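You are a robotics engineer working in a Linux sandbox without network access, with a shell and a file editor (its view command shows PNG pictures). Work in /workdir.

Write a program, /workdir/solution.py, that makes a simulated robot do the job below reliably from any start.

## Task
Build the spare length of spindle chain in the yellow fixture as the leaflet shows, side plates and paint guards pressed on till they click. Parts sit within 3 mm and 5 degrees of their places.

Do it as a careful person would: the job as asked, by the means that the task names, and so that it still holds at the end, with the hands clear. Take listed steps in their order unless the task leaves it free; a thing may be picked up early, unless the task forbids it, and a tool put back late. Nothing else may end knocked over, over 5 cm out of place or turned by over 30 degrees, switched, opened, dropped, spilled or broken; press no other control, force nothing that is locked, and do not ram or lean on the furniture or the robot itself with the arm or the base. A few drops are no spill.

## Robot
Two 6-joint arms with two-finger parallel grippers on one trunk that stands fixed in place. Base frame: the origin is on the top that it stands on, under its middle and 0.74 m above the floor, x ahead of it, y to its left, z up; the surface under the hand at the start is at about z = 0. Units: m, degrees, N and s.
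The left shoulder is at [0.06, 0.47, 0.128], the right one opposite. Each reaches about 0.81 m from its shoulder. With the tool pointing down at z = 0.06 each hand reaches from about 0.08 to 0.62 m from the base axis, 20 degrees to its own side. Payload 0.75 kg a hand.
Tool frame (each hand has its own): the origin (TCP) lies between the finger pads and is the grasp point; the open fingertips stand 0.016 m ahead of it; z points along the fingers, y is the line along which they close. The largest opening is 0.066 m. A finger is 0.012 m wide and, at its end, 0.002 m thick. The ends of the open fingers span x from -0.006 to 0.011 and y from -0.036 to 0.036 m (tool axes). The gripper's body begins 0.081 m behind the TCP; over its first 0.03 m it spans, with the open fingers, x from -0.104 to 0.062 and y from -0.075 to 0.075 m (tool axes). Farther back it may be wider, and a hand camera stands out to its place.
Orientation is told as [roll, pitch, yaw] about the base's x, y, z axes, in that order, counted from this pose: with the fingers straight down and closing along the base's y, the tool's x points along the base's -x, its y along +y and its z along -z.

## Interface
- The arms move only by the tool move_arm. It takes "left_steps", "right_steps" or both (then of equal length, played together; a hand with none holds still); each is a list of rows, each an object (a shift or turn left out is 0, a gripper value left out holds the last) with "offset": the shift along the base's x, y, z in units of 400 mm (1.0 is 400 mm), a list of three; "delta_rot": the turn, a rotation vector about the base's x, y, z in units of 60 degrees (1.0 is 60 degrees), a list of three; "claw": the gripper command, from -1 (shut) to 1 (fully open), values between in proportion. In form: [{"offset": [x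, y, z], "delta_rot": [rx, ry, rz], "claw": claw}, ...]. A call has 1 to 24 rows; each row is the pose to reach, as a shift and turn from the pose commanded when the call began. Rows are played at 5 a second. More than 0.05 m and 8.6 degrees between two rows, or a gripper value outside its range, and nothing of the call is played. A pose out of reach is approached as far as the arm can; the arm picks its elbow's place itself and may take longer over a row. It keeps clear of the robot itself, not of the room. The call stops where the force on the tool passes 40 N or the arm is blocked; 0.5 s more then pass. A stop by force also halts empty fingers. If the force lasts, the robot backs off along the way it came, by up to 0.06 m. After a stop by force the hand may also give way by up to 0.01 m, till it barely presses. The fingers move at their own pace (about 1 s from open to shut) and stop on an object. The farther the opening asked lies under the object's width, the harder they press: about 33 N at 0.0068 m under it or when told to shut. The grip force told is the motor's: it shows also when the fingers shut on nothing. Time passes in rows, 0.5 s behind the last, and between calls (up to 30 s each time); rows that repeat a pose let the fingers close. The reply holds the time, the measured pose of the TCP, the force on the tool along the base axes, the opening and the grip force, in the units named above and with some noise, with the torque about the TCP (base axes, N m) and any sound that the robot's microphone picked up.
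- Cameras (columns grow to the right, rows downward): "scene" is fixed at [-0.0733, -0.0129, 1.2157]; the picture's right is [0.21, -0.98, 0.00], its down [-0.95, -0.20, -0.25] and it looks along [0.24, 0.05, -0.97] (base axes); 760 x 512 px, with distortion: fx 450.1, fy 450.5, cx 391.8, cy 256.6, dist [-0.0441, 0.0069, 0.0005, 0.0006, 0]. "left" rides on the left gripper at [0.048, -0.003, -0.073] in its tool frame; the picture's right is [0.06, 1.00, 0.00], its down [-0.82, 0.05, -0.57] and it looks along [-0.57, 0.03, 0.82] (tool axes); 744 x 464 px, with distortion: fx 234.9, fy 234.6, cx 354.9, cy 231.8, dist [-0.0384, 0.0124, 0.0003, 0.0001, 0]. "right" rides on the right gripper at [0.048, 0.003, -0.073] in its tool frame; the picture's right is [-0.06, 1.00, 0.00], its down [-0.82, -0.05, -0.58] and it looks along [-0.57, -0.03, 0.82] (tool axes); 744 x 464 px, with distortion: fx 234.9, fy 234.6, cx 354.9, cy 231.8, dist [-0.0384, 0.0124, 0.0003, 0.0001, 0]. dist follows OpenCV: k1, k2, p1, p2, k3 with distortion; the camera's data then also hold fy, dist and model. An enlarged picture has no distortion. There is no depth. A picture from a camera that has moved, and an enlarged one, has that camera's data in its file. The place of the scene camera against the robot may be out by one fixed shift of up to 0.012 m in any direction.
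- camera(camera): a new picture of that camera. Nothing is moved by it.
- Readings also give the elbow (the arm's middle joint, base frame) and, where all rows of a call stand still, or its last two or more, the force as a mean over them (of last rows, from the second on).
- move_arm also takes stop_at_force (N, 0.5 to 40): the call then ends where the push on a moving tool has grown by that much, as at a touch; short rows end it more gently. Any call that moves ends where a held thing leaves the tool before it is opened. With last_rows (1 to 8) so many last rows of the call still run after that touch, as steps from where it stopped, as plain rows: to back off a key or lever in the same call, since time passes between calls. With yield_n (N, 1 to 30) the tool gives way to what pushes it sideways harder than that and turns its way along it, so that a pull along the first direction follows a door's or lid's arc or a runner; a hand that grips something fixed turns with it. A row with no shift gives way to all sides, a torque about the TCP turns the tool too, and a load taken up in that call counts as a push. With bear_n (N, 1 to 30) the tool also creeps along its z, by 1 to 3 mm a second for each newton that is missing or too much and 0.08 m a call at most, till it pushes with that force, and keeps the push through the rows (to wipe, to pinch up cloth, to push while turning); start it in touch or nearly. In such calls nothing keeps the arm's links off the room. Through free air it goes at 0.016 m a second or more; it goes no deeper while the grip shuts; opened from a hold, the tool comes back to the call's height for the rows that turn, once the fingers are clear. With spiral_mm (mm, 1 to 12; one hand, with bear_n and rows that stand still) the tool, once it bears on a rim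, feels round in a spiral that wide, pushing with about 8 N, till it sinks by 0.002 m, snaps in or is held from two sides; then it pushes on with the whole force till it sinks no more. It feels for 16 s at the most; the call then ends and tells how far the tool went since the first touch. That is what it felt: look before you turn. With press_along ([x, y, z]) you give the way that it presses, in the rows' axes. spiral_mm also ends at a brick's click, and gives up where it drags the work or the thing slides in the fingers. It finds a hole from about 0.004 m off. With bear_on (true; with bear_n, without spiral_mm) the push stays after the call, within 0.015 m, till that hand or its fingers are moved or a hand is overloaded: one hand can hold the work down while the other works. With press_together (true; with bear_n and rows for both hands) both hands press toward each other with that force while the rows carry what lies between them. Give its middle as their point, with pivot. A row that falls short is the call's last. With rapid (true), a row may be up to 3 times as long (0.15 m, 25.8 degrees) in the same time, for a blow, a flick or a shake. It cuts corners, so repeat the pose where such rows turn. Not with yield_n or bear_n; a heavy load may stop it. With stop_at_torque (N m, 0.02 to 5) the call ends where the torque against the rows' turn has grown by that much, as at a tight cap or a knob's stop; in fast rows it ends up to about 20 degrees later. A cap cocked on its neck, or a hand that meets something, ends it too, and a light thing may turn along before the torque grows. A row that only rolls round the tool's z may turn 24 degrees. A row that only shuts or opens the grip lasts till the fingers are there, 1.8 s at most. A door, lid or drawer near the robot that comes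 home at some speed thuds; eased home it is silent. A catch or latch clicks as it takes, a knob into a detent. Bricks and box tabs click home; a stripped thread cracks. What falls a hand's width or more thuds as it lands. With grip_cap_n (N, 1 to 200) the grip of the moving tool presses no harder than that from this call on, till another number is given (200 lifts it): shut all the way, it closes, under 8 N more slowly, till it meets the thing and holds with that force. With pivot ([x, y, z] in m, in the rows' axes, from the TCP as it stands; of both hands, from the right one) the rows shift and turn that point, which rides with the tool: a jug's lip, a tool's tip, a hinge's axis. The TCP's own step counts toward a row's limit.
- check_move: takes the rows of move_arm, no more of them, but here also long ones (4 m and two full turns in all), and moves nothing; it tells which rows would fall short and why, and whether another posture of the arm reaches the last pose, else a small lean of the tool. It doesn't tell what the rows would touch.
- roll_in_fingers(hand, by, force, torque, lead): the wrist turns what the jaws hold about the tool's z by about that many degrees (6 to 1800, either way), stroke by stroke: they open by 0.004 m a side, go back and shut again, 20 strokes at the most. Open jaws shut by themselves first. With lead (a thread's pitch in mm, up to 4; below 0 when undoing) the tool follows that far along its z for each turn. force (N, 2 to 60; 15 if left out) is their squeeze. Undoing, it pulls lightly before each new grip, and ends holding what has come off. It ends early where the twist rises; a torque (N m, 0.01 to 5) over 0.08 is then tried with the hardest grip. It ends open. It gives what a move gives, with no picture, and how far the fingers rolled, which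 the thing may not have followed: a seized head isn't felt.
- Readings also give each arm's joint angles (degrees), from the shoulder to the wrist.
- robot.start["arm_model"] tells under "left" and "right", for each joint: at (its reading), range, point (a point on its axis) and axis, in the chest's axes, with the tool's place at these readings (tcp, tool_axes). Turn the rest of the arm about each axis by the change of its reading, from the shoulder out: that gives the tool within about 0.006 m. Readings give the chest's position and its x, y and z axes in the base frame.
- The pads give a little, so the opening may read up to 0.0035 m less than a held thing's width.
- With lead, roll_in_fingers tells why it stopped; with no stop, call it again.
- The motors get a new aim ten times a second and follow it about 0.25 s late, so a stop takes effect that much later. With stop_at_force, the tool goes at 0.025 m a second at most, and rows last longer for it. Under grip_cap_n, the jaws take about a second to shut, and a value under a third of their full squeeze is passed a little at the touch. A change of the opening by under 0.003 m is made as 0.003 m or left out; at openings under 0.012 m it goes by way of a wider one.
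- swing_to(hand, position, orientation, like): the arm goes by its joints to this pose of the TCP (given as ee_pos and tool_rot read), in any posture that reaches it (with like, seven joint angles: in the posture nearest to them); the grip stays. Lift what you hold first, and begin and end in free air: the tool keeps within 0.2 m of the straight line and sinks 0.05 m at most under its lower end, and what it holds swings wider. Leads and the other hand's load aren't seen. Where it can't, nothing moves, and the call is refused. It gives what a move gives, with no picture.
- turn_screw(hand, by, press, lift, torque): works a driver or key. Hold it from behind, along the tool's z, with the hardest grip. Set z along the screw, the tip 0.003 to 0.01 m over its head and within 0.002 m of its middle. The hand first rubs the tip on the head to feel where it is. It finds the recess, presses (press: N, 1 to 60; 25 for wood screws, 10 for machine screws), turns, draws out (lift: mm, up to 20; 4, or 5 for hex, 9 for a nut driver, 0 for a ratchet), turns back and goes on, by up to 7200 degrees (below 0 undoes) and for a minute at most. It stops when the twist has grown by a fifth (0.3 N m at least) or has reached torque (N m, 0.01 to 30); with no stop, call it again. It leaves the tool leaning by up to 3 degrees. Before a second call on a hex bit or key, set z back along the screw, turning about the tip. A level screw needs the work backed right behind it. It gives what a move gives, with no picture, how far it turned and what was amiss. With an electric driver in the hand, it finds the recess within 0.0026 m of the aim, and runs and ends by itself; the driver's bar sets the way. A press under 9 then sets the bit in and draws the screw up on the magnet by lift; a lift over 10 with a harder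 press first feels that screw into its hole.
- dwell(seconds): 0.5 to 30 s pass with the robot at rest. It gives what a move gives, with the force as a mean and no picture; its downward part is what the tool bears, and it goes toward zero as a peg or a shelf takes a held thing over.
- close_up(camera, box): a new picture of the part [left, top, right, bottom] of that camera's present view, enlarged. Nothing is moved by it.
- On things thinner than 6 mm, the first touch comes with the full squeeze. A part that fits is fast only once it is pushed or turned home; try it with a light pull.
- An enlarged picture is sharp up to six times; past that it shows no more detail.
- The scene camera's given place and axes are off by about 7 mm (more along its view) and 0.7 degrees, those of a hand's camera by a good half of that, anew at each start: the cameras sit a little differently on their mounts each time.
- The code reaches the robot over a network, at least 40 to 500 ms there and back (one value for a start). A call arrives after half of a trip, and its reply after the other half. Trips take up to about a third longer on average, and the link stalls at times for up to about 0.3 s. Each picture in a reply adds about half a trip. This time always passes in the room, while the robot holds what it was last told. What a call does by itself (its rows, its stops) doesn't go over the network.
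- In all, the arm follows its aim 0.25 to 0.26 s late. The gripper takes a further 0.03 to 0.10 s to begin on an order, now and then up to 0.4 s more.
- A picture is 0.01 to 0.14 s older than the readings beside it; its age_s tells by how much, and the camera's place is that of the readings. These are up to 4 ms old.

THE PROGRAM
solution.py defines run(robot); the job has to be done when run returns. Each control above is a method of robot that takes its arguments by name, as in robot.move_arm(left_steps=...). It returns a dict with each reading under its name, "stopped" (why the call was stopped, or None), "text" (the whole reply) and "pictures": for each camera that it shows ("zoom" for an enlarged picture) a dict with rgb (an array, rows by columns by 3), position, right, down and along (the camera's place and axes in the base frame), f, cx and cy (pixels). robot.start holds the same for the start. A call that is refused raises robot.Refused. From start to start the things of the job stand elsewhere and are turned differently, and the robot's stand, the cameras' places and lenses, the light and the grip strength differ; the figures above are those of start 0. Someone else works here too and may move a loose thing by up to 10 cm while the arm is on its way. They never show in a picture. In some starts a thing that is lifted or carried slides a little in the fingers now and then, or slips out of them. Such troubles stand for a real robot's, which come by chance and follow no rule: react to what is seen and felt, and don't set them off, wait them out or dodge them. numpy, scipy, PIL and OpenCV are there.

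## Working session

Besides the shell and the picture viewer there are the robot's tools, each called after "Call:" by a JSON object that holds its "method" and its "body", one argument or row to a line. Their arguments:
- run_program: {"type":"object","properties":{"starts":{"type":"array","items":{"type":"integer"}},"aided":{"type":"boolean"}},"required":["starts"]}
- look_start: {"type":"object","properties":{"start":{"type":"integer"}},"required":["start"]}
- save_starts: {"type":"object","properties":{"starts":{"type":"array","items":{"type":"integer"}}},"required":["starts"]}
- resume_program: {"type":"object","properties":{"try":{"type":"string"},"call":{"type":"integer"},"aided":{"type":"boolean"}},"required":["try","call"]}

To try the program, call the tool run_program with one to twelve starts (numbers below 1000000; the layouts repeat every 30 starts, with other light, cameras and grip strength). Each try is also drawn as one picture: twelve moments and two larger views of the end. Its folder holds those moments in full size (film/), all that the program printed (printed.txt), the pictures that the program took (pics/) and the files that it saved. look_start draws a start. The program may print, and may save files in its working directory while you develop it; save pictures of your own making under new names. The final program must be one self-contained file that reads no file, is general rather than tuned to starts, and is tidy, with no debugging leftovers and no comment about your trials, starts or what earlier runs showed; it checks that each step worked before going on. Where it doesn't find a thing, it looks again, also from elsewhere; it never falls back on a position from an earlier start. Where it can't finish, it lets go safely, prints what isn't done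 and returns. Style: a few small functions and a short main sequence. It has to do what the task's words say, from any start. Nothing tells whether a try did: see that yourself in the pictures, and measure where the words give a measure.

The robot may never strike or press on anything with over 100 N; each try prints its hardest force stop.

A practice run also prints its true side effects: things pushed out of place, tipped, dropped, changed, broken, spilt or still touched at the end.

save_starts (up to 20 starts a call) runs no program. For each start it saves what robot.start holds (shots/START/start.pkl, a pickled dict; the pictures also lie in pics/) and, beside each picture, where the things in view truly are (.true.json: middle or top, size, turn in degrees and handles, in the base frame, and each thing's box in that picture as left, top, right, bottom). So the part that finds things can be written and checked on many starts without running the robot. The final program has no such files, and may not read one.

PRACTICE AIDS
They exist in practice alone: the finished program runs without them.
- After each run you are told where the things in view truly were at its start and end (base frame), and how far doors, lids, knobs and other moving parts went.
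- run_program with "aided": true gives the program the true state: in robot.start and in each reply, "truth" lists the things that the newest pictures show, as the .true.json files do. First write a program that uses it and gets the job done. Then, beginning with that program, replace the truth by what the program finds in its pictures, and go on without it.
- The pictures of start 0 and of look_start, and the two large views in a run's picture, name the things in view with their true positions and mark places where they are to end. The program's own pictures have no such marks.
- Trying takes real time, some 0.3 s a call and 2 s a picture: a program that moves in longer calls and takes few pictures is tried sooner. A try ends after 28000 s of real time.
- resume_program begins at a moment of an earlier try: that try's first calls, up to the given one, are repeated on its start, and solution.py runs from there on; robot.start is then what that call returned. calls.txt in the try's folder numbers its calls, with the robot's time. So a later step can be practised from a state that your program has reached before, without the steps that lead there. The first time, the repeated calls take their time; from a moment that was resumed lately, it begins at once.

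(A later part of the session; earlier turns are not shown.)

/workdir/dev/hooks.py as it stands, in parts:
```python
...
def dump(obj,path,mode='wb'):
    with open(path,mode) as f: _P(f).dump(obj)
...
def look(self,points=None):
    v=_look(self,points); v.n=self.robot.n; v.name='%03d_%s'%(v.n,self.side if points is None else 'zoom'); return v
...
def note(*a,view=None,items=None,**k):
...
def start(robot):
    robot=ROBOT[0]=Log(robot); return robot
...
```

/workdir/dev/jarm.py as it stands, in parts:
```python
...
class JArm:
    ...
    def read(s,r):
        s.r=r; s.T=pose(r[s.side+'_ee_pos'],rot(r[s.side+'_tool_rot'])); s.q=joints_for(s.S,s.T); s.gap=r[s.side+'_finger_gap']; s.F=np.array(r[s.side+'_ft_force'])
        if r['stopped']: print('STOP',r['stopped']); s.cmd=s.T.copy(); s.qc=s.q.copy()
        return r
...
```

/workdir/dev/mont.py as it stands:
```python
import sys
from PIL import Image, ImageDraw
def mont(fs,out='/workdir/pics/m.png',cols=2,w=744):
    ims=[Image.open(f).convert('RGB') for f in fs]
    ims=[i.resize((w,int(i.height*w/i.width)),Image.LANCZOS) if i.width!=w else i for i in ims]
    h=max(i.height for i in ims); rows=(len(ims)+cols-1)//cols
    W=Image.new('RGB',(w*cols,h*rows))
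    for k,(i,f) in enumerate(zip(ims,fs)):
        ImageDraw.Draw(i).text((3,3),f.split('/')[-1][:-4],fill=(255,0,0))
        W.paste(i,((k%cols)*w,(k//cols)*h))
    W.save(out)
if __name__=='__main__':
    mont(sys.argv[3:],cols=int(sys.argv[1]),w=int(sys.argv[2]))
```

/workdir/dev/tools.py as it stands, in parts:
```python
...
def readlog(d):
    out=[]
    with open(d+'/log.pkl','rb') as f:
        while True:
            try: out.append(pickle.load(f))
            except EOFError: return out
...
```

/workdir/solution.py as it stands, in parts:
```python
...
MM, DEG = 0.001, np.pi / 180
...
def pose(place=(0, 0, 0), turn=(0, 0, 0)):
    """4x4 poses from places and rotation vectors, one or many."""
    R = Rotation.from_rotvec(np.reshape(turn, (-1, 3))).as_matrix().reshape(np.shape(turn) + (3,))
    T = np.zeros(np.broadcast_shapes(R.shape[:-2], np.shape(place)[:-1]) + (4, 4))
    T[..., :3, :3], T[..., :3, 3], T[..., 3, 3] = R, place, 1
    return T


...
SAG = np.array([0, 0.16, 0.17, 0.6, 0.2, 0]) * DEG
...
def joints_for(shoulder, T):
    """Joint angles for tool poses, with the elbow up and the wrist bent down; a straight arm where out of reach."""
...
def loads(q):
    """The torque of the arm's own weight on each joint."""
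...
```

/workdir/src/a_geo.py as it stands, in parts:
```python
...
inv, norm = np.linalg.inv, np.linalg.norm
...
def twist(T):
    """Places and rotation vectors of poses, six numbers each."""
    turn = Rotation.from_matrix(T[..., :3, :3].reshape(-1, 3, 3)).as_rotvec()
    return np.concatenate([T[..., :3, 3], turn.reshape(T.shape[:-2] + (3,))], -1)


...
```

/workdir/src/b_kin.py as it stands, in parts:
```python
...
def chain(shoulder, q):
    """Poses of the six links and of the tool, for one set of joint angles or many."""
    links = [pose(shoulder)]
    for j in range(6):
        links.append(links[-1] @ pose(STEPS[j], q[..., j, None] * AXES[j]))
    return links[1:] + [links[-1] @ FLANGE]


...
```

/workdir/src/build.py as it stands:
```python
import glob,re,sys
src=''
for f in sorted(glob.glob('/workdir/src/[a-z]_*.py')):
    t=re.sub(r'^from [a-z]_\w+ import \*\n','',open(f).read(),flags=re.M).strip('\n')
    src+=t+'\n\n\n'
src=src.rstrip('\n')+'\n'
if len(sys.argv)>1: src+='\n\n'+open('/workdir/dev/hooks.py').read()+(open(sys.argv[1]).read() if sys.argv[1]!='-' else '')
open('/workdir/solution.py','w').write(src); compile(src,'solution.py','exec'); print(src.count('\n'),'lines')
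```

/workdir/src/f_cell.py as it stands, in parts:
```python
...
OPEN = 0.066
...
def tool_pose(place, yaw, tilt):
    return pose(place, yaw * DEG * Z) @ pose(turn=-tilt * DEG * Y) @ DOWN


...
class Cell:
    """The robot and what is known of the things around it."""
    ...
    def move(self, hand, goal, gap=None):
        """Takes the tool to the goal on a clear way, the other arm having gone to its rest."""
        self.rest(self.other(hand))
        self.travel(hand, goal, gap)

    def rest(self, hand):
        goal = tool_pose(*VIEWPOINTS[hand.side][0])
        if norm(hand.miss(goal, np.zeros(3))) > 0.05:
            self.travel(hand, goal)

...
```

Call:
{"method": "run_program", "body": {
  "starts": [1,12,16]
}}

```text
start 1: the program crashed; ended at 125 s after 69 calls; force stops 0; side effects: none; picture: runs/010_start1/film.png
truly, at the start (base frame, m): pin link middle [0.17, 0.048, 0.023], turned 111.0 degrees; pin link middle [0.318, 0.362, 0.023], turned -31.0 degrees; pin link middle [0.234, 0.355, 0.023], turned -151.0 degrees; roller link middle [0.346, 0.277, 0.009], turned -34.0 degrees; roller link middle [0.142, 0.147, 0.009], turned -113.0 degrees; roller link middle [0.335, 0.434, 0.009], turned 89.0 degrees; roller link middle [0.38, 0.372, 0.009], turned 62.0 degrees; black spindle middle [0.388, 0.148, 0.077], turned 88.0 degrees; silver spindle middle [0.381, -0.052, 0.089], turned 88.0 degrees; black spindle middle [0.386, 0.098, 0.077], turned 88.0 degrees; black spindle middle [0.384, 0.048, 0.077], turned 88.0 degrees; silver spindle middle [0.379, -0.102, 0.089], turned 88.0 degrees; black spindle middle [0.382, -0.002, 0.077], turned 88.0 degrees; side plate middle [0.181, -0.129, 0.022], turned -82.0 degrees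; side plate middle [0.227, -0.122, 0.022], turned -82.0 degrees; side plate middle [0.272, -0.115, 0.022], turned -82.0 degrees
truly, at the end (base frame, m): pin link middle [0.17, 0.048, 0.023], turned 111.0 degrees; pin link middle [0.288, 0.089, 0.016], turned 90.0 degrees; pin link middle [0.258, 0.019, 0.035], turned 90.0 degrees; roller link middle [0.346, 0.277, 0.009], turned -34.0 degrees; roller link middle [0.142, 0.147, 0.009], turned -113.0 degrees; roller link middle [0.335, 0.434, 0.009], turned 89.0 degrees; roller link middle [0.38, 0.372, 0.009], turned 62.0 degrees; black spindle middle [0.388, 0.148, 0.077], turned 88.0 degrees; silver spindle middle [0.381, -0.052, 0.089], turned 88.0 degrees; black spindle middle [0.386, 0.098, 0.077], turned 88.0 degrees; black spindle middle [0.384, 0.048, 0.077], turned 88.0 degrees; silver spindle middle [0.379, -0.102, 0.089], turned 88.0 degrees; black spindle middle [0.382, -0.002, 0.077], turned 88.0 degrees; side plate middle [0.181, -0.129, 0.022], turned -82.0 degrees; side plate middle [0.227, -0.122, 0.022], turned -82.0 degrees; side plate middle [0.272, -0.115, 0.022], turned -82.0 degrees
Traceback (most recent call last):
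  File "solution.py", line 1091, in run
    p=best_plan(cell,free,cell.fixture.pose@seat); note('PLAN',kind.name,u,p.hand.side,[h[0] is p.hold for h in kind.holds].index(True),p.cost)
  File "solution.py", line 924, in best_plan
    for hold, width, cost in sorted(things[0].kind.holds, key=lambda hold: hold[2]):
                                    ~~~~~~^^^
IndexError: list index out of range

start 12: the program ran to its end; ended at 269 s after 175 calls; force stops 0; side effects: none; picture: runs/010_start12/film.png
truly, at the start (base frame, m): pin link middle [0.341, 0.071, 0.023], turned -130.0 degrees; pin link middle [0.136, 0.163, 0.023], turned 2.0 degrees; pin link middle [0.185, 0.114, 0.023], turned 50.0 degrees; roller link middle [0.269, 0.234, 0.009], turned 179.0 degrees; roller link middle [0.301, 0.319, 0.009], turned 85.0 degrees; roller link middle [0.297, 0.178, 0.009], turned -47.0 degrees; roller link middle [0.358, -0.007, 0.009], turned 16.0 degrees; black spindle middle [0.425, 0.011, 0.077], turned 91.0 degrees; silver spindle middle [0.43, -0.188, 0.089], turned 91.0 degrees; black spindle middle [0.426, -0.039, 0.077], turned 91.0 degrees; black spindle middle [0.427, -0.088, 0.077], turned 91.0 degrees; silver spindle middle [0.431, -0.238, 0.089], turned 91.0 degrees; black spindle middle [0.428, -0.138, 0.077], turned 91.0 degrees; side plate middle [0.119, -0.224, 0.022], turned -96.0 degrees; side plate middle [0.165, -0.228, 0.022], turned -96.0 degrees; side plate middle [0.211, -0.233, 0.022], turned -96.0 degrees
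truly, at the end (base frame, m): pin link middle [0.258, 0.061, 0.036], turned 89.0 degrees; pin link middle [0.258, -0.08, 0.036], turned -89.0 degrees; pin link middle [0.258, -0.01, 0.035], turned 90.0 degrees; roller link middle [0.258, 0.025, 0.027], turned 90.0 degrees; roller link middle [0.258, 0.096, 0.024], turned 90.0 degrees; roller link middle [0.257, -0.045, 0.024], turned -90.0 degrees; roller link middle [0.258, -0.116, 0.027], turned -90.0 degrees; black spindle middle [0.425, 0.011, 0.077], turned 91.0 degrees; silver spindle middle [0.43, -0.188, 0.089], turned 91.0 degrees; black spindle middle [0.426, -0.039, 0.077], turned 91.0 degrees; black spindle middle [0.427, -0.088, 0.077], turned 91.0 degrees; silver spindle middle [0.431, -0.238, 0.089], turned 91.0 degrees; black spindle middle [0.428, -0.138, 0.077], turned 91.0 degrees; side plate middle [0.119, -0.224, 0.022], turned -96.0 degrees; side plate middle [0.165, -0.228, 0.022], turned -96.0 degrees; side plate middle [0.211, -0.233, 0.022], turned -96.0 degrees

start 16: the program ran to its end; ended at 219 s after 123 calls; force stops 0; side effects: none; picture: runs/010_start16/film.png
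truly, at the start (base frame, m): pin link middle [0.3, 0.168, 0.023], turned 166.0 degrees; pin link middle [0.133, -0.056, 0.023], turned 167.0 degrees; roller link middle [0.127, 0.014, 0.009], turned 157.0 degrees; roller link middle [0.212, 0.155, 0.009], turned 64.0 degrees; roller link middle [0.35, 0.098, 0.009], turned -132.0 degrees; roller link middle [0.266, 0.209, 0.009], turned 179.0 degrees; black spindle middle [0.387, -0.024, 0.077], turned 97.0 degrees; silver spindle middle [0.411, -0.222, 0.089], turned 97.0 degrees; black spindle middle [0.393, -0.073, 0.077], turned 97.0 degrees; black spindle middle [0.399, -0.123, 0.077], turned 97.0 degrees; silver spindle middle [0.417, -0.272, 0.089], turned 97.0 degrees; black spindle middle [0.405, -0.173, 0.077], turned 97.0 degrees; side plate middle [0.217, -0.266, 0.022], turned -75.0 degrees; side plate middle [0.262, -0.254, 0.022], turned -75.0 degrees; side plate middle [0.306, -0.242, 0.022], turned -75.0 degrees; paint guard middle [0.028, 0.193, 0.01], turned 72.0 degrees
truly, at the end (base frame, m): pin link middle [0.258, 0.059, 0.037], turned -90.0 degrees; pin link middle [0.218, -0.008, 0.012], turned -91.0 degrees; pin link middle [0.218, -0.081, 0.012], turned 90.0 degrees; roller link middle [0.254, -0.045, 0.024], turned -90.0 degrees; roller link middle [0.212, 0.155, 0.009], turned 64.0 degrees; roller link middle [0.323, 0.017, 0.009], turned -134.0 degrees; roller link middle [0.266, 0.209, 0.009], turned 179.0 degrees; black spindle middle [0.387, -0.024, 0.077], turned 97.0 degrees; silver spindle middle [0.411, -0.222, 0.089], turned 97.0 degrees; black spindle middle [0.393, -0.073, 0.077], turned 97.0 degrees; black spindle middle [0.399, -0.123, 0.077], turned 97.0 degrees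; silver spindle middle [0.417, -0.272, 0.089], turned 97.0 degrees; black spindle middle [0.405, -0.173, 0.077], turned 97.0 degrees; side plate middle [0.217, -0.266, 0.022], turned -75.0 degrees; side plate middle [0.262, -0.254, 0.022], turned -75.0 degrees; side plate middle [0.306, -0.242, 0.022], turned -75.0 degrees
a roller link is not where it was
```

```bash
cd /workdir; head -42 runs/010_start1/notes.txt; echo; grep -v "take\|at grasp" runs/010_start16/notes.txt | head -22
```

```text
6 9s tips 0.65 [4.6 2.2 -3.5]
20 33s tips 0.66 [-0.8 2.8 1.7]
28 48s stock [2, 4, 4]
28 48s PLAN pin link 0 left 0 0.11
31 72s take pin link 0.63 step=[-0.5 0.9 -1.3 -0.7 0.1 0.9]
33 74s take pin link 0.59 step=[0.1 -0.0 -0.5 0.0 -0.0 -0.0]
34 75s at grasp miss=[0.1 -0.7 0.0 0.1 -0.0 0.1]
35 77s gripped 40.80 miss=[0.1 -0.4 0.8 -0.1 -0.0 0.0]
39 87s measure 0.67 0.71 part=[-0.7 2.2 0.2 -0.0 0.0 0.0] fix=[-1.3 1.1 -0.8 0.4 0.1 -0.0] off=[-0.5 -1.4 44.4 -0.1 -0.2 -0.1]
41 89s measure 0.58 0.58 part=[0.7 -0.1 -0.3 0.0 -0.1 0.0] fix=[0.3 1.5 -1.7 -1.4 -0.1 0.1] off=[-2.2 -2.6 13.5 1.5 0.0 -0.1]
45 93s above off=[-0.7 0.9 9.0 0.1 -0.0 0.0]
46 94s entered off=[-2.1 -1.5 7.9 -0.4 0.6 -0.0] F=[0.5 1.1 8.4]
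47 96s down off=[-2.9 -5.1 6.1 -1.0 1.1 0.0] F=[1.3 1.4 12.1] sound=None
48 96s measure 0.24 0.68 part=[1.1 0.3 1.2 3.6 -4.2 1.0] fix=[0.2 -0.1 -0.3 -0.7 0.1 -0.0] off=[-1.0 -3.5 4.9 3.8 -2.6 -1.0]
49 97s open off=[0.5 -0.3 -2.3 4.5 -3.3 -1.0]
51 99s placed 0.72 0.09 off=[0.0 2.7 1.6 0.8 -2.3 -0.9]
51 99s PLAN pin link -70 left 2 0.33
53 104s take pin link 0.58 step=[-1.4 0.0 -1.4 -0.1 -0.5 0.6]
55 106s take pin link 0.59 step=[0.0 0.4 -0.5 -0.0 -0.0 0.0]
56 107s at grasp miss=[-0.3 -0.2 0.8 0.2 -0.1 0.1]
57 108s gripped 40.80 miss=[0.1 -0.4 1.0 0.2 -0.0 -0.0]
60 115s measure 0.63 0.57 part=[1.9 2.2 0.8 -0.1 0.2 -0.1] fix=[-1.9 1.6 -2.1 0.4 -0.1 0.0] off=[-0.8 -2.4 46.0 -0.6 0.2 -0.2]
62 117s measure 0.50 0.62 part=[0.4 -0.2 -1.0 0.1 -0.7 -0.1] fix=[0.2 -0.0 0.1 0.1 -0.2 -0.0] off=[-1.4 0.5 10.7 0.7 0.2 -0.1]
63 118s above off=[-0.0 -0.1 8.3 -0.1 0.1 0.3]
64 120s entered off=[0.5 0.2 2.1 -0.0 -0.1 0.1] F=[0.4 0.0 0.1]
65 121s down off=[-0.5 0.3 0.8 -0.0 0.2 -0.0] F=[-0.1 2.3 7.1] sound=None
66 121s measure 0.54 0.72 part=[0.1 0.2 0.1 0.0 0.1 0.0] fix=[-0.2 -0.1 -0.2 0.2 0.1 -0.0] off=[-0.5 0.2 0.9 -0.3 0.1 0.0]
67 122s open off=[-0.5 0.0 -0.5 -0.3 -0.0 0.0]
69 124s placed 0.63 0.67 off=[-0.4 0.2 1.3 -0.2 0.0 -0.0]

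6 10s tips 0.70 [-2.2 -0.6 -0.1]
20 37s tips 0.65 [5.3 -2.3 -6.6]
28 53s stock [3, 4, 4]
28 53s PLAN pin link 0 right 0 0.10
36 83s gripped 40.60 miss=[-1.4 0.9 -0.9 -0.6 -0.1 -0.3]
39 89s measure 0.69 0.76 part=[2.0 -2.2 0.0 -0.1 0.1 0.1] fix=[1.0 3.3 -1.0 0.2 0.1 -0.0] off=[0.9 -6.2 51.4 -0.2 -0.1 -0.2]
41 92s measure 0.50 0.44 part=[0.4 0.3 -0.3 -0.1 -0.7 0.1] fix=[-0.4 1.0 -1.1 -0.8 0.1 -1.0] off=[0.4 -3.0 12.1 1.2 -0.4 0.8]
45 96s above off=[0.7 -0.2 8.9 0.2 -0.1 -0.0]
46 98s entered off=[-0.6 -0.6 1.6 -0.1 0.1 0.0] F=[0.4 -0.7 0.8]
47 100s down off=[0.3 -1.1 0.9 -0.3 -0.3 0.2] F=[-1.4 -2.3 7.6] sound=None
48 100s measure 0.50 0.49 part=[-0.3 -0.2 -0.3 -0.3 -0.4 -0.0] fix=[-0.2 0.1 0.1 -0.5 -0.2 0.0] off=[0.4 -0.7 0.9 0.6 0.2 0.2]
49 101s open off=[1.8 -1.0 -0.8 0.5 -0.2 0.2]
51 104s placed 0.72 0.66 off=[0.5 -1.5 1.9 2.6 0.1 -0.6]
51 104s PLAN pin link -70 right 1 0.33
59 116s gripped 40.60 miss=[-2.6 0.6 0.5 -0.0 -0.7 -0.1]
62 122s measure 0.65 0.70 part=[-0.8 -0.3 0.3 0.0 -0.5 0.3] fix=[0.6 -2.1 -0.4 -0.1 0.5 -0.0] off=[-3.0 2.1 47.5 0.6 -0.0 0.1]
64 124s measure 0.66 0.68 part=[-0.3 0.2 -0.2 0.1 -0.0 0.1] fix=[0.7 0.2 -0.5 0.1 0.1 0.1] off=[-1.5 -0.7 14.1 0.2 0.2 -0.0]
68 129s above off=[2.6 -0.5 7.6 -0.2 -0.7 -0.1]
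69 131s entered off=[-2.8 0.6 2.7 0.2 0.8 0.2] F=[0.5 0.8 1.4]
70 132s down off=[-3.1 0.6 2.6 0.2 0.9 0.0] F=[-1.6 -1.5 8.4] sound=None
71 132s measure 0.50 0.66 part=[0.3 0.2 -0.3 -0.1 -0.4 -0.2] fix=[0.2 -0.2 -0.1 -0.1 0.1 0.1] off=[-3.5 0.7 2.8 0.7 0.8 0.2]
72 134s open off=[-3.9 0.7 0.3 0.7 0.7 0.2]
```

```bash
cd /workdir; rm -f pics/m.png; python3 dev/mont.py 3 620 runs/010_start1/o00{31,33,39,41,48,51}.jpg runs/010_start16/o00{41,48,71}.jpg
```

```text
(no output)
```

View /workdir/pics/m.png

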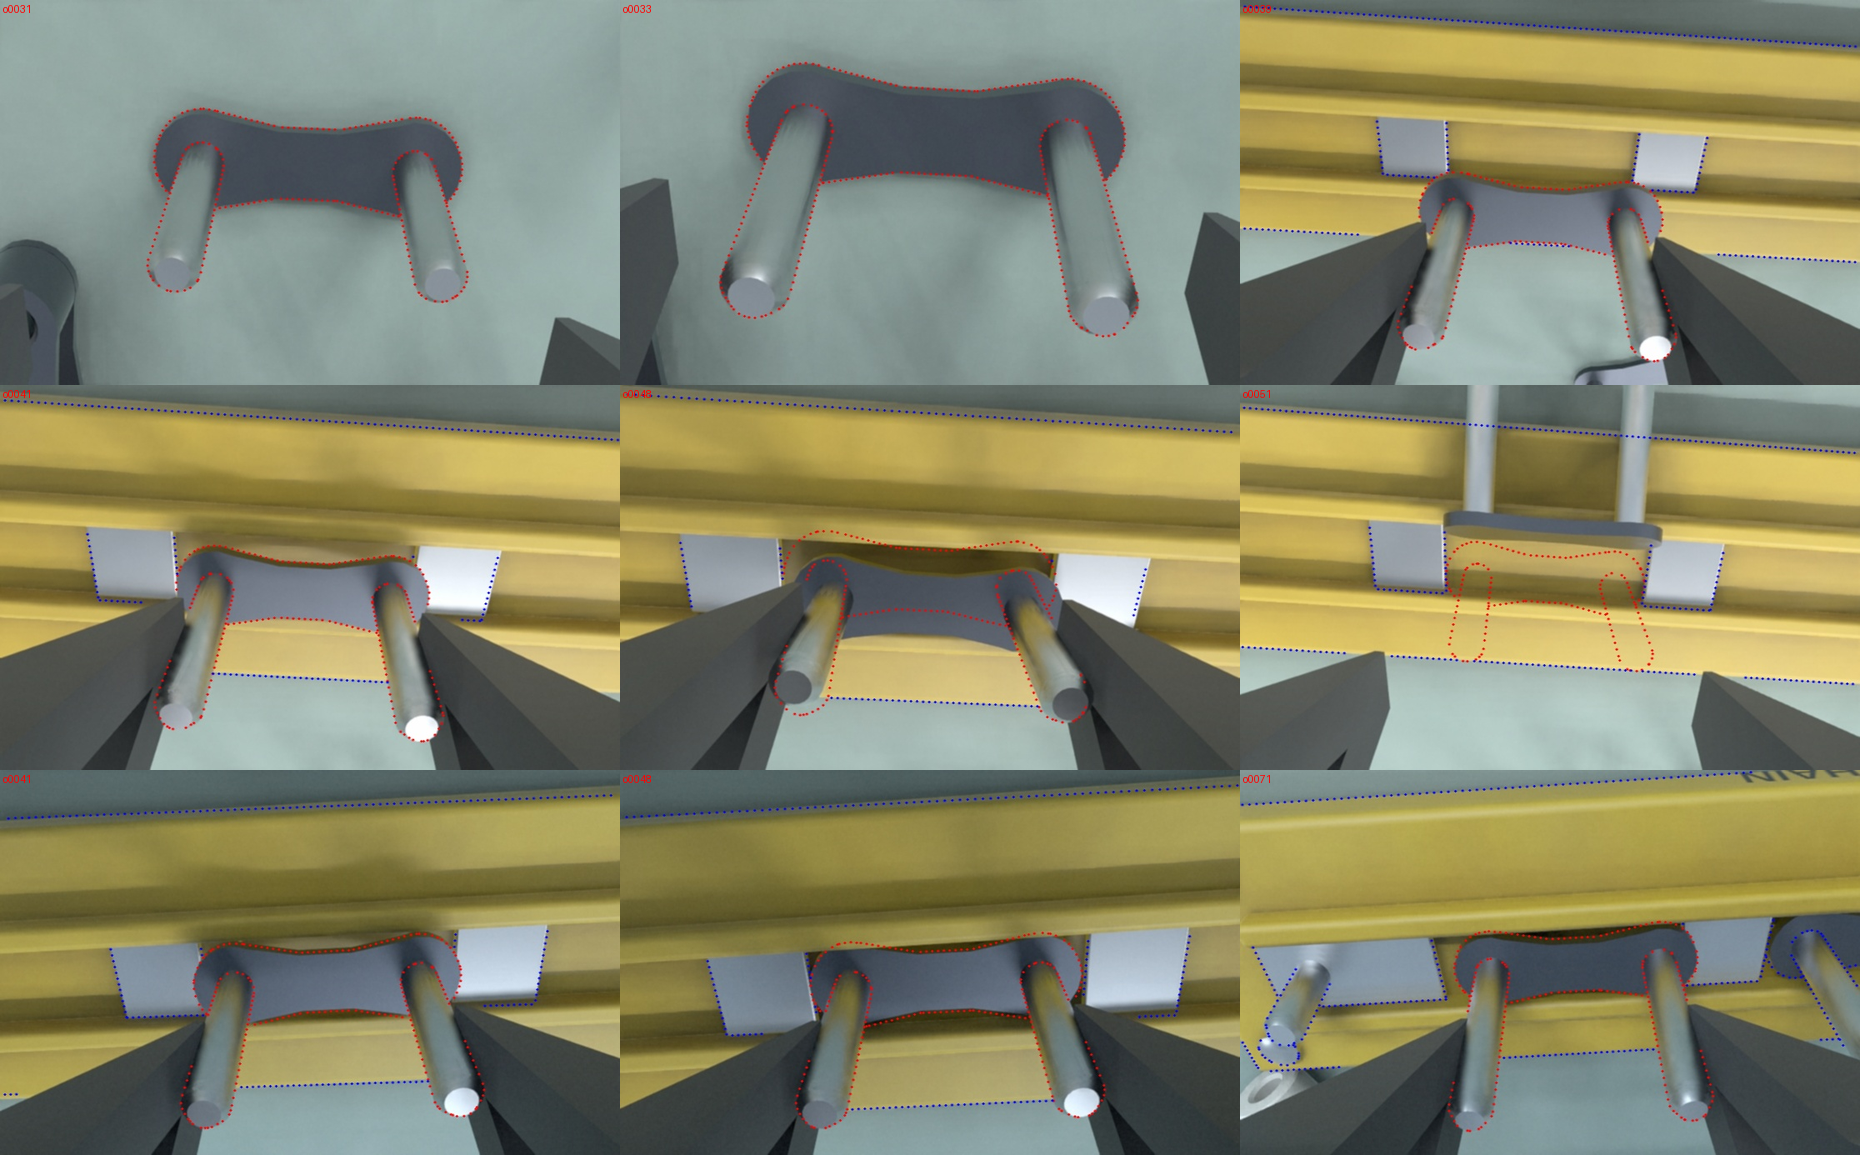

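```bash
cd /workdir && cat >> dev/u.py <<'E'
def moves(M,d):
    """list of (n, side, aims[rows,6], read_before, read_after, reply, kw)"""
    out=[]; aim={}; read={}
    def rd(r,s): return M.joints_for(sh[s],M.pose(r[s+'_ee_pos'],M.Rotation.from_euler('xyz',r[s+'_tool_rot'],degrees=True).as_rotvec())@M.DOWN)
    sh={'left':np.array([.06,.47,.128]),'right':np.array([.06,-.47,.128])}
    for n,name,kw,r,_ in readlog(d):
        if name=='start':
            for s in sh: read[s]=rd(r,s)
        if name=='swing_to':
            s=kw['hand']; aim[s]=M.pose(kw['position'],M.Rotation.from_euler('xyz',kw['orientation'],degrees=True).as_rotvec())@M.DOWN; read[s]=rd(r,s)
        if name=='move_arm':
            for s in sh:
                if s+'_steps' in kw:
                    Ts=[]
                    for row in kw[s+'_steps']:
                        T=M.pose(turn=np.array(row.get('delta_rot',[0,0,0]))*60*M.DEG)@aim[s]; T[:3,3]=aim[s][:3,3]+np.array(row.get('offset',[0,0,0]))*.4; Ts.append(T)
                    q=M.joints_for(sh[s],np.array([aim[s]]+Ts)); aim[s]=Ts[-1]; a=rd(r,s); out.append((n,s,q,read[s],a,r,kw)); read[s]=a
    return out
E
cat > dev/t27.py <<'E'
import sys; sys.path[:0]=['/workdir','/workdir/dev']
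from u import *
import solution as M
from solution import *
a,b=int(sys.argv[2]),int(sys.argv[3])
for n,s,q,r0,r1,r,kw in moves(M,'/workdir/runs/'+sys.argv[1]):
    if a<=n<=b: print(n,s[0],len(q)-1,'daim',' '.join('%5.2f'%x for x in (q[-1]-q[0])/DEG),'| dread',' '.join('%5.2f'%x for x in (r1-r0)/DEG),'| aim-read',' '.join('%5.2f'%x for x in (q[-1]-r1+SAG*loads(r1))/DEG))
E
python3 dev/t27.py 010_start16 37 72; python3 dev/t27.py 010_start1 37 48
```

```text
37 r 6 daim  0.01 -4.06 -3.93  0.25  7.72 -0.07 | dread  0.03 -3.33 -3.49  0.14  7.09  0.10 | aim-read -0.23 -0.69 -0.87 -0.04  0.57 -0.02
38 r 16 daim -13.14 14.70 -26.04 -1.08 12.62 -115.60 | dread -13.12 13.66 -26.58 -0.95 13.34 -115.42 | aim-read -0.25  0.54 -0.31 -0.23 -0.17 -0.21
40 r 8 daim  0.83  1.34  6.21  0.14 -7.15  0.70 | dread  0.45  1.35  5.67 -0.04 -7.29  0.29 | aim-read  0.13  0.54  0.21 -0.05 -0.02  0.19
42 r 1 daim  1.12 -0.34  0.95 -1.50 -0.90  2.46 | dread  1.02  0.04  0.32 -1.43 -0.55  2.61 | aim-read  0.22  0.16  0.84 -0.11 -0.37  0.04
43 r 1 daim -0.54 -0.23  0.56  0.32 -0.33 -1.12 | dread  0.02 -0.02  0.73 -0.07 -0.41 -0.57 | aim-read -0.33 -0.05  0.67  0.29 -0.30 -0.50
44 r 1 daim -0.15  0.06 -0.98  0.19  0.36  0.72 | dread -0.18  0.00 -0.02  0.30  0.10  0.04 | aim-read -0.30  0.00 -0.29  0.18 -0.04  0.18
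45 r 1 daim  0.36 -0.06 -0.13 -0.39 -0.19  0.03 | dread -0.03 -0.02 -0.36  0.09  0.09 -0.05 | aim-read  0.09 -0.04 -0.06 -0.31 -0.33  0.26
46 r 5 daim -0.01  0.76  1.37 -0.13 -1.24 -0.04 | dread  0.05  0.35  0.87 -0.35 -1.11  0.12 | aim-read  0.02  0.38  0.43 -0.08 -0.45  0.10
47 r 3 daim -0.00  0.41  0.32  0.03 -0.64  0.01 | dread  0.01 -0.10  0.34 -0.08 -0.68 -0.08 | aim-read  0.02  0.88  0.42  0.03 -0.41  0.19
49 r 1 daim  0.00  0.00  0.00  0.00  0.00  0.00 | dread  0.00  0.06  0.24  0.02 -0.71 -0.02 | aim-read  0.02  0.81  0.18  0.01  0.31  0.21
50 r 8 daim -0.03 -4.19 -6.62 -0.12  9.17 -0.45 | dread  0.02 -2.72 -5.97 -0.17  9.39 -0.12 | aim-read -0.04 -0.67 -0.45  0.06  0.08 -0.12
52 r 14 daim 21.19 15.06 -21.65  2.69 -3.35 104.49 | dread 20.74 14.09 -22.00  2.75 -3.09 104.08 | aim-read  0.41  0.51 -0.05  0.02 -0.13  0.29
54 r 6 daim  0.62  0.42  7.30  0.18 -6.18  0.08 | dread  0.65  0.23  6.63  0.39 -6.08  0.17 | aim-read  0.38  0.69  0.60 -0.18 -0.23  0.19
56 r 4 daim -0.02  1.00  1.36 -0.05 -2.20 -0.02 | dread  0.05  0.96  1.62  0.02 -2.29  0.07 | aim-read  0.31  0.74  0.34 -0.25 -0.14  0.10
57 r 1 daim -0.02 -0.70 -0.93 -0.11  0.38 -0.21 | dread  0.01  0.05 -0.21 -0.41  0.36 -0.01 | aim-read  0.29 -0.01 -0.38  0.05 -0.12 -0.10
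58 r 1 daim -0.03 -0.25  0.51  0.56 -0.58 -0.02 | dread  0.00  0.01 -0.12  0.31  0.02 -0.01 | aim-read  0.26 -0.27  0.26  0.31 -0.72 -0.10
59 r 1 daim  0.00  0.00  0.00  0.00  0.00  0.00 | dread  0.04 -0.07  0.17  0.15 -1.10 -0.10 | aim-read  0.22 -0.20  0.09  0.16  0.38 -0.01
60 r 6 daim  0.06 -1.76 -5.57 -0.06  6.37  0.26 | dread  0.01 -1.09 -5.22  0.05  6.71  0.30 | aim-read  0.27 -0.87 -0.26  0.05  0.04 -0.05
61 r 15 daim -22.63 -26.38 43.38 -12.84 -8.43 78.38 | dread -22.24 -27.76 42.31 -12.40 -8.25 77.88 | aim-read -0.12  0.11  0.75 -0.26 -0.17  0.45
63 r 7 daim  0.06  2.24  3.98  0.19 -6.17  0.89 | dread -0.00  1.89  4.18 -0.06 -6.20  1.07 | aim-read -0.06  0.47  0.53 -0.01 -0.14  0.28
65 r 1 daim -0.43  0.68  0.56  0.10 -0.78 -0.45 | dread -0.12  0.49  0.63 -0.03 -0.83 -0.17 | aim-read -0.36  0.66  0.46  0.11 -0.09 -0.01
66 r 1 daim -0.02 -0.41 -0.96  0.10  0.34  0.51 | dread -0.10  0.11 -0.12  0.02  0.28  0.39 | aim-read -0.28  0.15 -0.38  0.19 -0.03  0.11
67 r 1 daim  0.21 -0.58  0.22  0.03 -0.49 -0.84 | dread -0.01  0.05 -0.10  0.20 -0.57 -0.42 | aim-read -0.06 -0.48 -0.07  0.02  0.05 -0.31
68 r 1 daim  0.05 -0.23  0.43 -0.34  0.71  0.67 | dread  0.00 -0.06  0.02 -0.16  1.03  0.09 | aim-read -0.01 -0.66  0.33 -0.16 -0.27  0.27
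69 r 5 daim -0.03  1.18  0.47 -0.01 -2.12  0.07 | dread -0.00  0.32  0.60 -0.01 -2.44  0.09 | aim-read -0.04  0.20  0.21 -0.16  0.05  0.25
70 r 3 daim  0.01  0.58  0.33 -0.11 -0.52  0.24 | dread  0.01 -0.00  0.03  0.00 -0.10  0.21 | aim-read -0.04  0.78  0.50 -0.27 -0.37  0.28
72 r 1 daim  0.00  0.00  0.00  0.00  0.00  0.00 | dread  0.03  0.36 -0.03 -0.06 -0.22  0.10 | aim-read -0.07  0.42  0.53 -0.21 -0.15  0.18
37 l 24 daim -30.57 18.11 -25.04  0.42  7.32 146.10 | dread -30.37 17.56 -25.02  0.55  7.63 145.51 | aim-read -0.14  0.61 -0.61 -0.03 -0.05  0.52
38 l 10 daim -10.81  6.00 -8.87  0.14  2.53 51.98 | dread -10.50  6.22 -8.97 -0.06  2.37 52.62 | aim-read -0.45  0.48 -0.52  0.17  0.09 -0.11
40 l 7 daim  0.17  2.20  4.33 -0.29 -6.24 -0.30 | dread -0.16  2.52  2.91 -0.26 -5.48 -0.09 | aim-read -0.11  0.18  0.88  0.13 -0.67 -0.32
42 l 1 daim -1.12 -1.41  2.09  1.63 -2.16 -1.96 | dread -0.58 -0.55  2.49  1.38 -2.88 -1.53 | aim-read -0.65 -0.70  0.47  0.38  0.05 -0.75
43 l 1 daim -0.30  0.84 -1.34  0.06  1.09  0.00 | dread -0.35 -0.02 -0.24  0.70  0.83 -0.47 | aim-read -0.60  0.16 -0.63 -0.27  0.30 -0.28
44 l 1 daim  0.40  0.17 -0.25 -0.85 -0.43  0.94 | dread -0.05 -0.02 -0.34 -0.97 -0.07  0.62 | aim-read -0.15  0.34 -0.54 -0.15 -0.06  0.04
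45 l 1 daim  0.17  0.14  0.77  0.64  0.05 -0.90 | dread -0.01  0.08 -0.11  0.24  0.24 -0.32 | aim-read  0.03  0.40  0.34  0.24 -0.24 -0.54
46 l 5 daim -0.06  0.42  0.60 -0.00 -1.48  0.38 | dread  0.08 -0.06  0.35  0.28 -1.08 -0.01 | aim-read -0.11  0.88  0.60 -0.04 -0.63 -0.16
47 l 4 daim -0.01  0.56  0.35 -0.02 -0.66 -0.01 | dread  0.22  0.07  0.30  0.33 -1.07  0.02 | aim-read -0.34  1.37  0.65 -0.40 -0.22 -0.18
```

```bash
cd /workdir && cat > dev/x3.py <<'E'
def raw(hand,aims):
    base,rows=chain(hand.shoulder,hand.aim)[-1],chain(hand.shoulder,np.array(aims))[-1]
    steps=[{'offset':list((T[:3,3]-base[:3,3])/.4),'delta_rot':list(twist(T@inv(base))[3:]/(60*DEG))} for T in rows]
    hand.note(hand.robot.move_arm(**{hand.side+'_steps':steps})); hand.aim=aims[-1]
def run(robot):
    robot=start(robot); cell=Cell(robot); n=int(os.getcwd().split('start')[-1])
    for hand in cell.hands[::-1]: cell.rest(hand)
    hand=cell.hands[n%2]; cell.fences=[]
    if n in (0,30):
        for p,yaw,tilt in (((.258,.30,.035),-90,25),((.258,.26,.05),-90,5),((.258,.17,.06),-90,10)):
            cell.move(hand,tool_pose(p,yaw,tilt),OPEN); hand.look(); hand.look(np.array([(.24,.2,.02),(.276,.2,.02),(.258,.24,0)]) if p[1]>.2 else np.array([(.24,.1,.02),(.276,.1,.02),(.258,.15,0)]))
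    T=tool_pose((.258,.03*(1-2*(n%2)),.14),0,0); cell.move(hand,T,OPEN)
    q=joints_for(hand.shoulder,T); c=q-SAG*loads(q); R=np.random.default_rng(n); out=[]
    F=np.array([.3,.65,.5,.25,.3,.35])*DEG
    for k in range(48):
        m=k%6; goal=c+R.normal(size=6)*.7*DEG; a0=hand.aim; r0=hand.read
        if m==0: aims=[goal]*3
        if m==1: aims=[goal+F*a*(-1)**i for i,a in enumerate(np.linspace(4,1,10))]+[goal]
        if m==2: aims=[goal+F*a*(-1)**(i//2) for i,a in enumerate(np.repeat(np.linspace(2.2,1,6),2))]+[goal]
        if m==3: aims=[goal+F*a*(-1)**i for i,a in enumerate(np.linspace(3,1.5,6))]+[goal]
        if m==4: aims=[goal+F*a*(-1)**i for i,a in enumerate(np.linspace(6,1,16))]+[goal]
        if m==5: aims=[goal+F*a for a in (-4,-4,-4,-3,-2,-1,0,.5,.8,1,1)]
        raw(hand,aims); r1=hand.read; hand.note(robot.dwell(seconds=.5)); out.append((m,a0,r0,goal+SAG*loads(q),r1,hand.read))
    pickle.dump((q,out),open('srv.pkl','wb'))
E
python3 src/build.py dev/x3.py
```

```text
1080 lines
```

Call:
{"method": "run_program", "body": {
  "starts": [0,13,12]
}}

```text
start 0: the program crashed; ended at 20 s after 17 calls; force stops 0; side effects: none; picture: runs/011_start0/film.png
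truly, at the start (base frame, m): pin link middle [0.056, 0.164, 0.023], turned -39.0 degrees; pin link middle [0.365, 0.145, 0.023], turned -176.0 degrees; pin link middle [0.122, 0.191, 0.023], turned -75.0 degrees; roller link middle [0.33, 0.03, 0.009], turned -71.0 degrees; roller link middle [0.318, 0.327, 0.009], turned -17.0 degrees; roller link middle [0.339, 0.222, 0.009], turned -78.0 degrees; roller link middle [0.541, -0.021, 0.009], turned -106.0 degrees; black spindle middle [0.444, 0.11, 0.077], turned 88.0 degrees; silver spindle middle [0.437, -0.09, 0.089], turned 88.0 degrees; black spindle middle [0.443, 0.06, 0.077], turned 88.0 degrees; black spindle middle [0.441, 0.01, 0.077], turned 88.0 degrees; silver spindle middle [0.436, -0.14, 0.089], turned 88.0 degrees; black spindle middle [0.439, -0.04, 0.077], turned 88.0 degrees; side plate middle [0.23, -0.137, 0.022], turned -77.0 degrees; side plate middle [0.274, -0.127, 0.022], turned -77.0 degrees; side plate middle [0.319, -0.117, 0.022], turned -77.0 degrees
truly, at the end (base frame, m): pin link middle [0.056, 0.164, 0.023], turned -39.0 degrees; pin link middle [0.365, 0.145, 0.023], turned -176.0 degrees; pin link middle [0.122, 0.191, 0.023], turned -75.0 degrees; roller link middle [0.33, 0.03, 0.009], turned -71.0 degrees; roller link middle [0.318, 0.327, 0.009], turned -17.0 degrees; roller link middle [0.339, 0.222, 0.009], turned -78.0 degrees; roller link middle [0.541, -0.021, 0.009], turned -106.0 degrees; black spindle middle [0.444, 0.11, 0.077], turned 88.0 degrees; silver spindle middle [0.437, -0.09, 0.089], turned 88.0 degrees; black spindle middle [0.443, 0.06, 0.077], turned 88.0 degrees; black spindle middle [0.441, 0.01, 0.077], turned 88.0 degrees; silver spindle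 middle [0.436, -0.14, 0.089], turned 88.0 degrees; black spindle middle [0.439, -0.04, 0.077], turned 88.0 degrees; side plate middle [0.23, -0.137, 0.022], turned -77.0 degrees; side plate middle [0.274, -0.127, 0.022], turned -77.0 degrees; side plate middle [0.319, -0.117, 0.022], turned -77.0 degrees
Traceback (most recent call last):
  File "solution.py", line 1079, in run
    raw(hand,aims); r1=hand.read; hand.note(robot.dwell(seconds=.5)); out.append((m,a0,r0,goal+SAG*loads(q),r1,hand.read))
    ~~~^^^^^^^^^^^
  File "solution.py", line 1060, in raw
    hand.note(hand.robot.move_arm(**{hand.side+'_steps':steps})); hand.aim=aims[-1]
              ~~~~~~~~~~~~~~~~~~~^^^^^^^^^^^^^^^^^^^^^^^^^^^^^^
  File "solution.py", line 1003, in g
    r=f(**kw); s._add(name,kw,r); return r
Refused: row 2 steps farther than a row can; nothing moved

start 13: the program crashed; ended at 13 s after 8 calls; force stops 0; side effects: none; picture: runs/011_start13/film.png
truly, at the start (base frame, m): pin link middle [0.161, -0.08, 0.023], turned -98.0 degrees; pin link middle [0.173, 0.307, 0.023], turned 118.0 degrees; pin link middle [0.389, 0.101, 0.023], turned -171.0 degrees; roller link middle [0.432, 0.053, 0.009], turned 33.0 degrees; roller link middle [0.357, -0.014, 0.009], turned 113.0 degrees; roller link middle [0.165, 0.168, 0.009], turned -148.0 degrees; roller link middle [0.324, 0.187, 0.009], turned -167.0 degrees; black spindle middle [0.436, -0.023, 0.077], turned 90.0 degrees; silver spindle middle [0.434, -0.223, 0.089], turned 90.0 degrees; black spindle middle [0.435, -0.073, 0.077], turned 90.0 degrees; black spindle middle [0.435, -0.123, 0.077], turned 90.0 degrees; silver spindle middle [0.434, -0.273, 0.089], turned 90.0 degrees; black spindle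 middle [0.434, -0.173, 0.077], turned 90.0 degrees; side plate middle [0.249, -0.247, 0.022], turned -93.0 degrees; side plate middle [0.295, -0.249, 0.022], turned -93.0 degrees; side plate middle [0.341, -0.252, 0.022], turned -93.0 degrees
truly, at the end (base frame, m): pin link middle [0.161, -0.08, 0.023], turned -98.0 degrees; pin link middle [0.173, 0.307, 0.023], turned 118.0 degrees; pin link middle [0.389, 0.101, 0.023], turned -171.0 degrees; roller link middle [0.432, 0.053, 0.009], turned 33.0 degrees; roller link middle [0.357, -0.014, 0.009], turned 113.0 degrees; roller link middle [0.165, 0.168, 0.009], turned -148.0 degrees; roller link middle [0.324, 0.187, 0.009], turned -167.0 degrees; black spindle middle [0.436, -0.023, 0.077], turned 90.0 degrees; silver spindle middle [0.434, -0.223, 0.089], turned 90.0 degrees; black spindle middle [0.435, -0.073, 0.077], turned 90.0 degrees; black spindle middle [0.435, -0.123, 0.077], turned 90.0 degrees; silver spindle middle [0.434, -0.273, 0.089], turned 90.0 degrees; black spindle middle [0.434, -0.173, 0.077], turned 90.0 degrees; side plate middle [0.249, -0.247, 0.022], turned -93.0 degrees; side plate middle [0.295, -0.249, 0.022], turned -93.0 degrees; side plate middle [0.341, -0.252, 0.022], turned -93.0 degrees
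Traceback (most recent call last):
  File "solution.py", line 1079, in run
    raw(hand,aims); r1=hand.read; hand.note(robot.dwell(seconds=.5)); out.append((m,a0,r0,goal+SAG*loads(q),r1,hand.read))
    ~~~^^^^^^^^^^^
  File "solution.py", line 1060, in raw
    hand.note(hand.robot.move_arm(**{hand.side+'_steps':steps})); hand.aim=aims[-1]
              ~~~~~~~~~~~~~~~~~~~^^^^^^^^^^^^^^^^^^^^^^^^^^^^^^
  File "solution.py", line 1003, in g
    r=f(**kw); s._add(name,kw,r); return r
Refused: row 2 steps farther than a row can; nothing moved

start 12: the program crashed; ended at 12 s after 8 calls; force stops 0; side effects: none; picture: runs/011_start12/film.png
truly, at the start (base frame, m): pin link middle [0.341, 0.071, 0.023], turned -130.0 degrees; pin link middle [0.136, 0.163, 0.023], turned 2.0 degrees; pin link middle [0.185, 0.114, 0.023], turned 50.0 degrees; roller link middle [0.269, 0.234, 0.009], turned 179.0 degrees; roller link middle [0.301, 0.319, 0.009], turned 85.0 degrees; roller link middle [0.297, 0.178, 0.009], turned -47.0 degrees; roller link middle [0.358, -0.007, 0.009], turned 16.0 degrees; black spindle middle [0.425, 0.011, 0.077], turned 91.0 degrees; silver spindle middle [0.43, -0.188, 0.089], turned 91.0 degrees; black spindle middle [0.426, -0.039, 0.077], turned 91.0 degrees; black spindle middle [0.427, -0.088, 0.077], turned 91.0 degrees; silver spindle middle [0.431, -0.238, 0.089], turned 91.0 degrees; black spindle middle [0.428, -0.138, 0.077], turned 91.0 degrees; side plate middle [0.119, -0.224, 0.022], turned -96.0 degrees; side plate middle [0.165, -0.228, 0.022], turned -96.0 degrees; side plate middle [0.211, -0.233, 0.022], turned -96.0 degrees
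truly, at the end (base frame, m): pin link middle [0.341, 0.071, 0.023], turned -130.0 degrees; pin link middle [0.136, 0.163, 0.023], turned 2.0 degrees; pin link middle [0.185, 0.114, 0.023], turned 50.0 degrees; roller link middle [0.269, 0.234, 0.009], turned 179.0 degrees; roller link middle [0.301, 0.319, 0.009], turned 85.0 degrees; roller link middle [0.297, 0.178, 0.009], turned -47.0 degrees; roller link middle [0.358, -0.007, 0.009], turned 16.0 degrees; black spindle middle [0.425, 0.011, 0.077], turned 91.0 degrees; silver spindle middle [0.43, -0.188, 0.089], turned 91.0 degrees; black spindle middle [0.426, -0.039, 0.077], turned 91.0 degrees; black spindle middle [0.427, -0.088, 0.077], turned 91.0 degrees; silver spindle middle [0.431, -0.238, 0.089], turned 91.0 degrees; black spindle middle [0.428, -0.138, 0.077], turned 91.0 degrees; side plate middle [0.119, -0.224, 0.022], turned -96.0 degrees; side plate middle [0.165, -0.228, 0.022], turned -96.0 degrees; side plate middle [0.211, -0.233, 0.022], turned -96.0 degrees
Traceback (most recent call last):
  File "solution.py", line 1079, in run
    raw(hand,aims); r1=hand.read; hand.note(robot.dwell(seconds=.5)); out.append((m,a0,r0,goal+SAG*loads(q),r1,hand.read))
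    ~~~^^^^^^^^^^^
  File "solution.py", line 1060, in raw
    hand.note(hand.robot.move_arm(**{hand.side+'_steps':steps})); hand.aim=aims[-1]
              ~~~~~~~~~~~~~~~~~~~^^^^^^^^^^^^^^^^^^^^^^^^^^^^^^
  File "solution.py", line 1003, in g
    r=f(**kw); s._add(name,kw,r); return r
Refused: row 2 steps farther than a row can; nothing moved
```

```bash
cd /workdir && sed -i "s/F=np.array(\[.3,.65,.5,.25,.3,.35\])/F=np.array([.3,.65,-.5,.25,-.3,.35])/; s/'_steps':steps}))/'_steps':steps},rapid=True))/; s/if n in (0,30):/if 0:/" dev/x3.py && python3 src/build.py dev/x3.py; ls runs/011_start0/pics; rm -f pics/m.png; python3 dev/mont.py 2 744 runs/011_start0/pics/*zoom.png $(ls runs/011_start0/pics/*left.png | tail -3 | head -1)
```

```text
1080 lines
000_left.json
000_left.png
000_right.json
000_right.png
000_scene.json
000_scene.png
007_left.json
007_left.png
008_zoom.json
008_zoom.png
011_left.json
011_left.png
012_zoom.json
012_zoom.png
014_left.json
014_left.png
015_zoom.json
015_zoom.png
```

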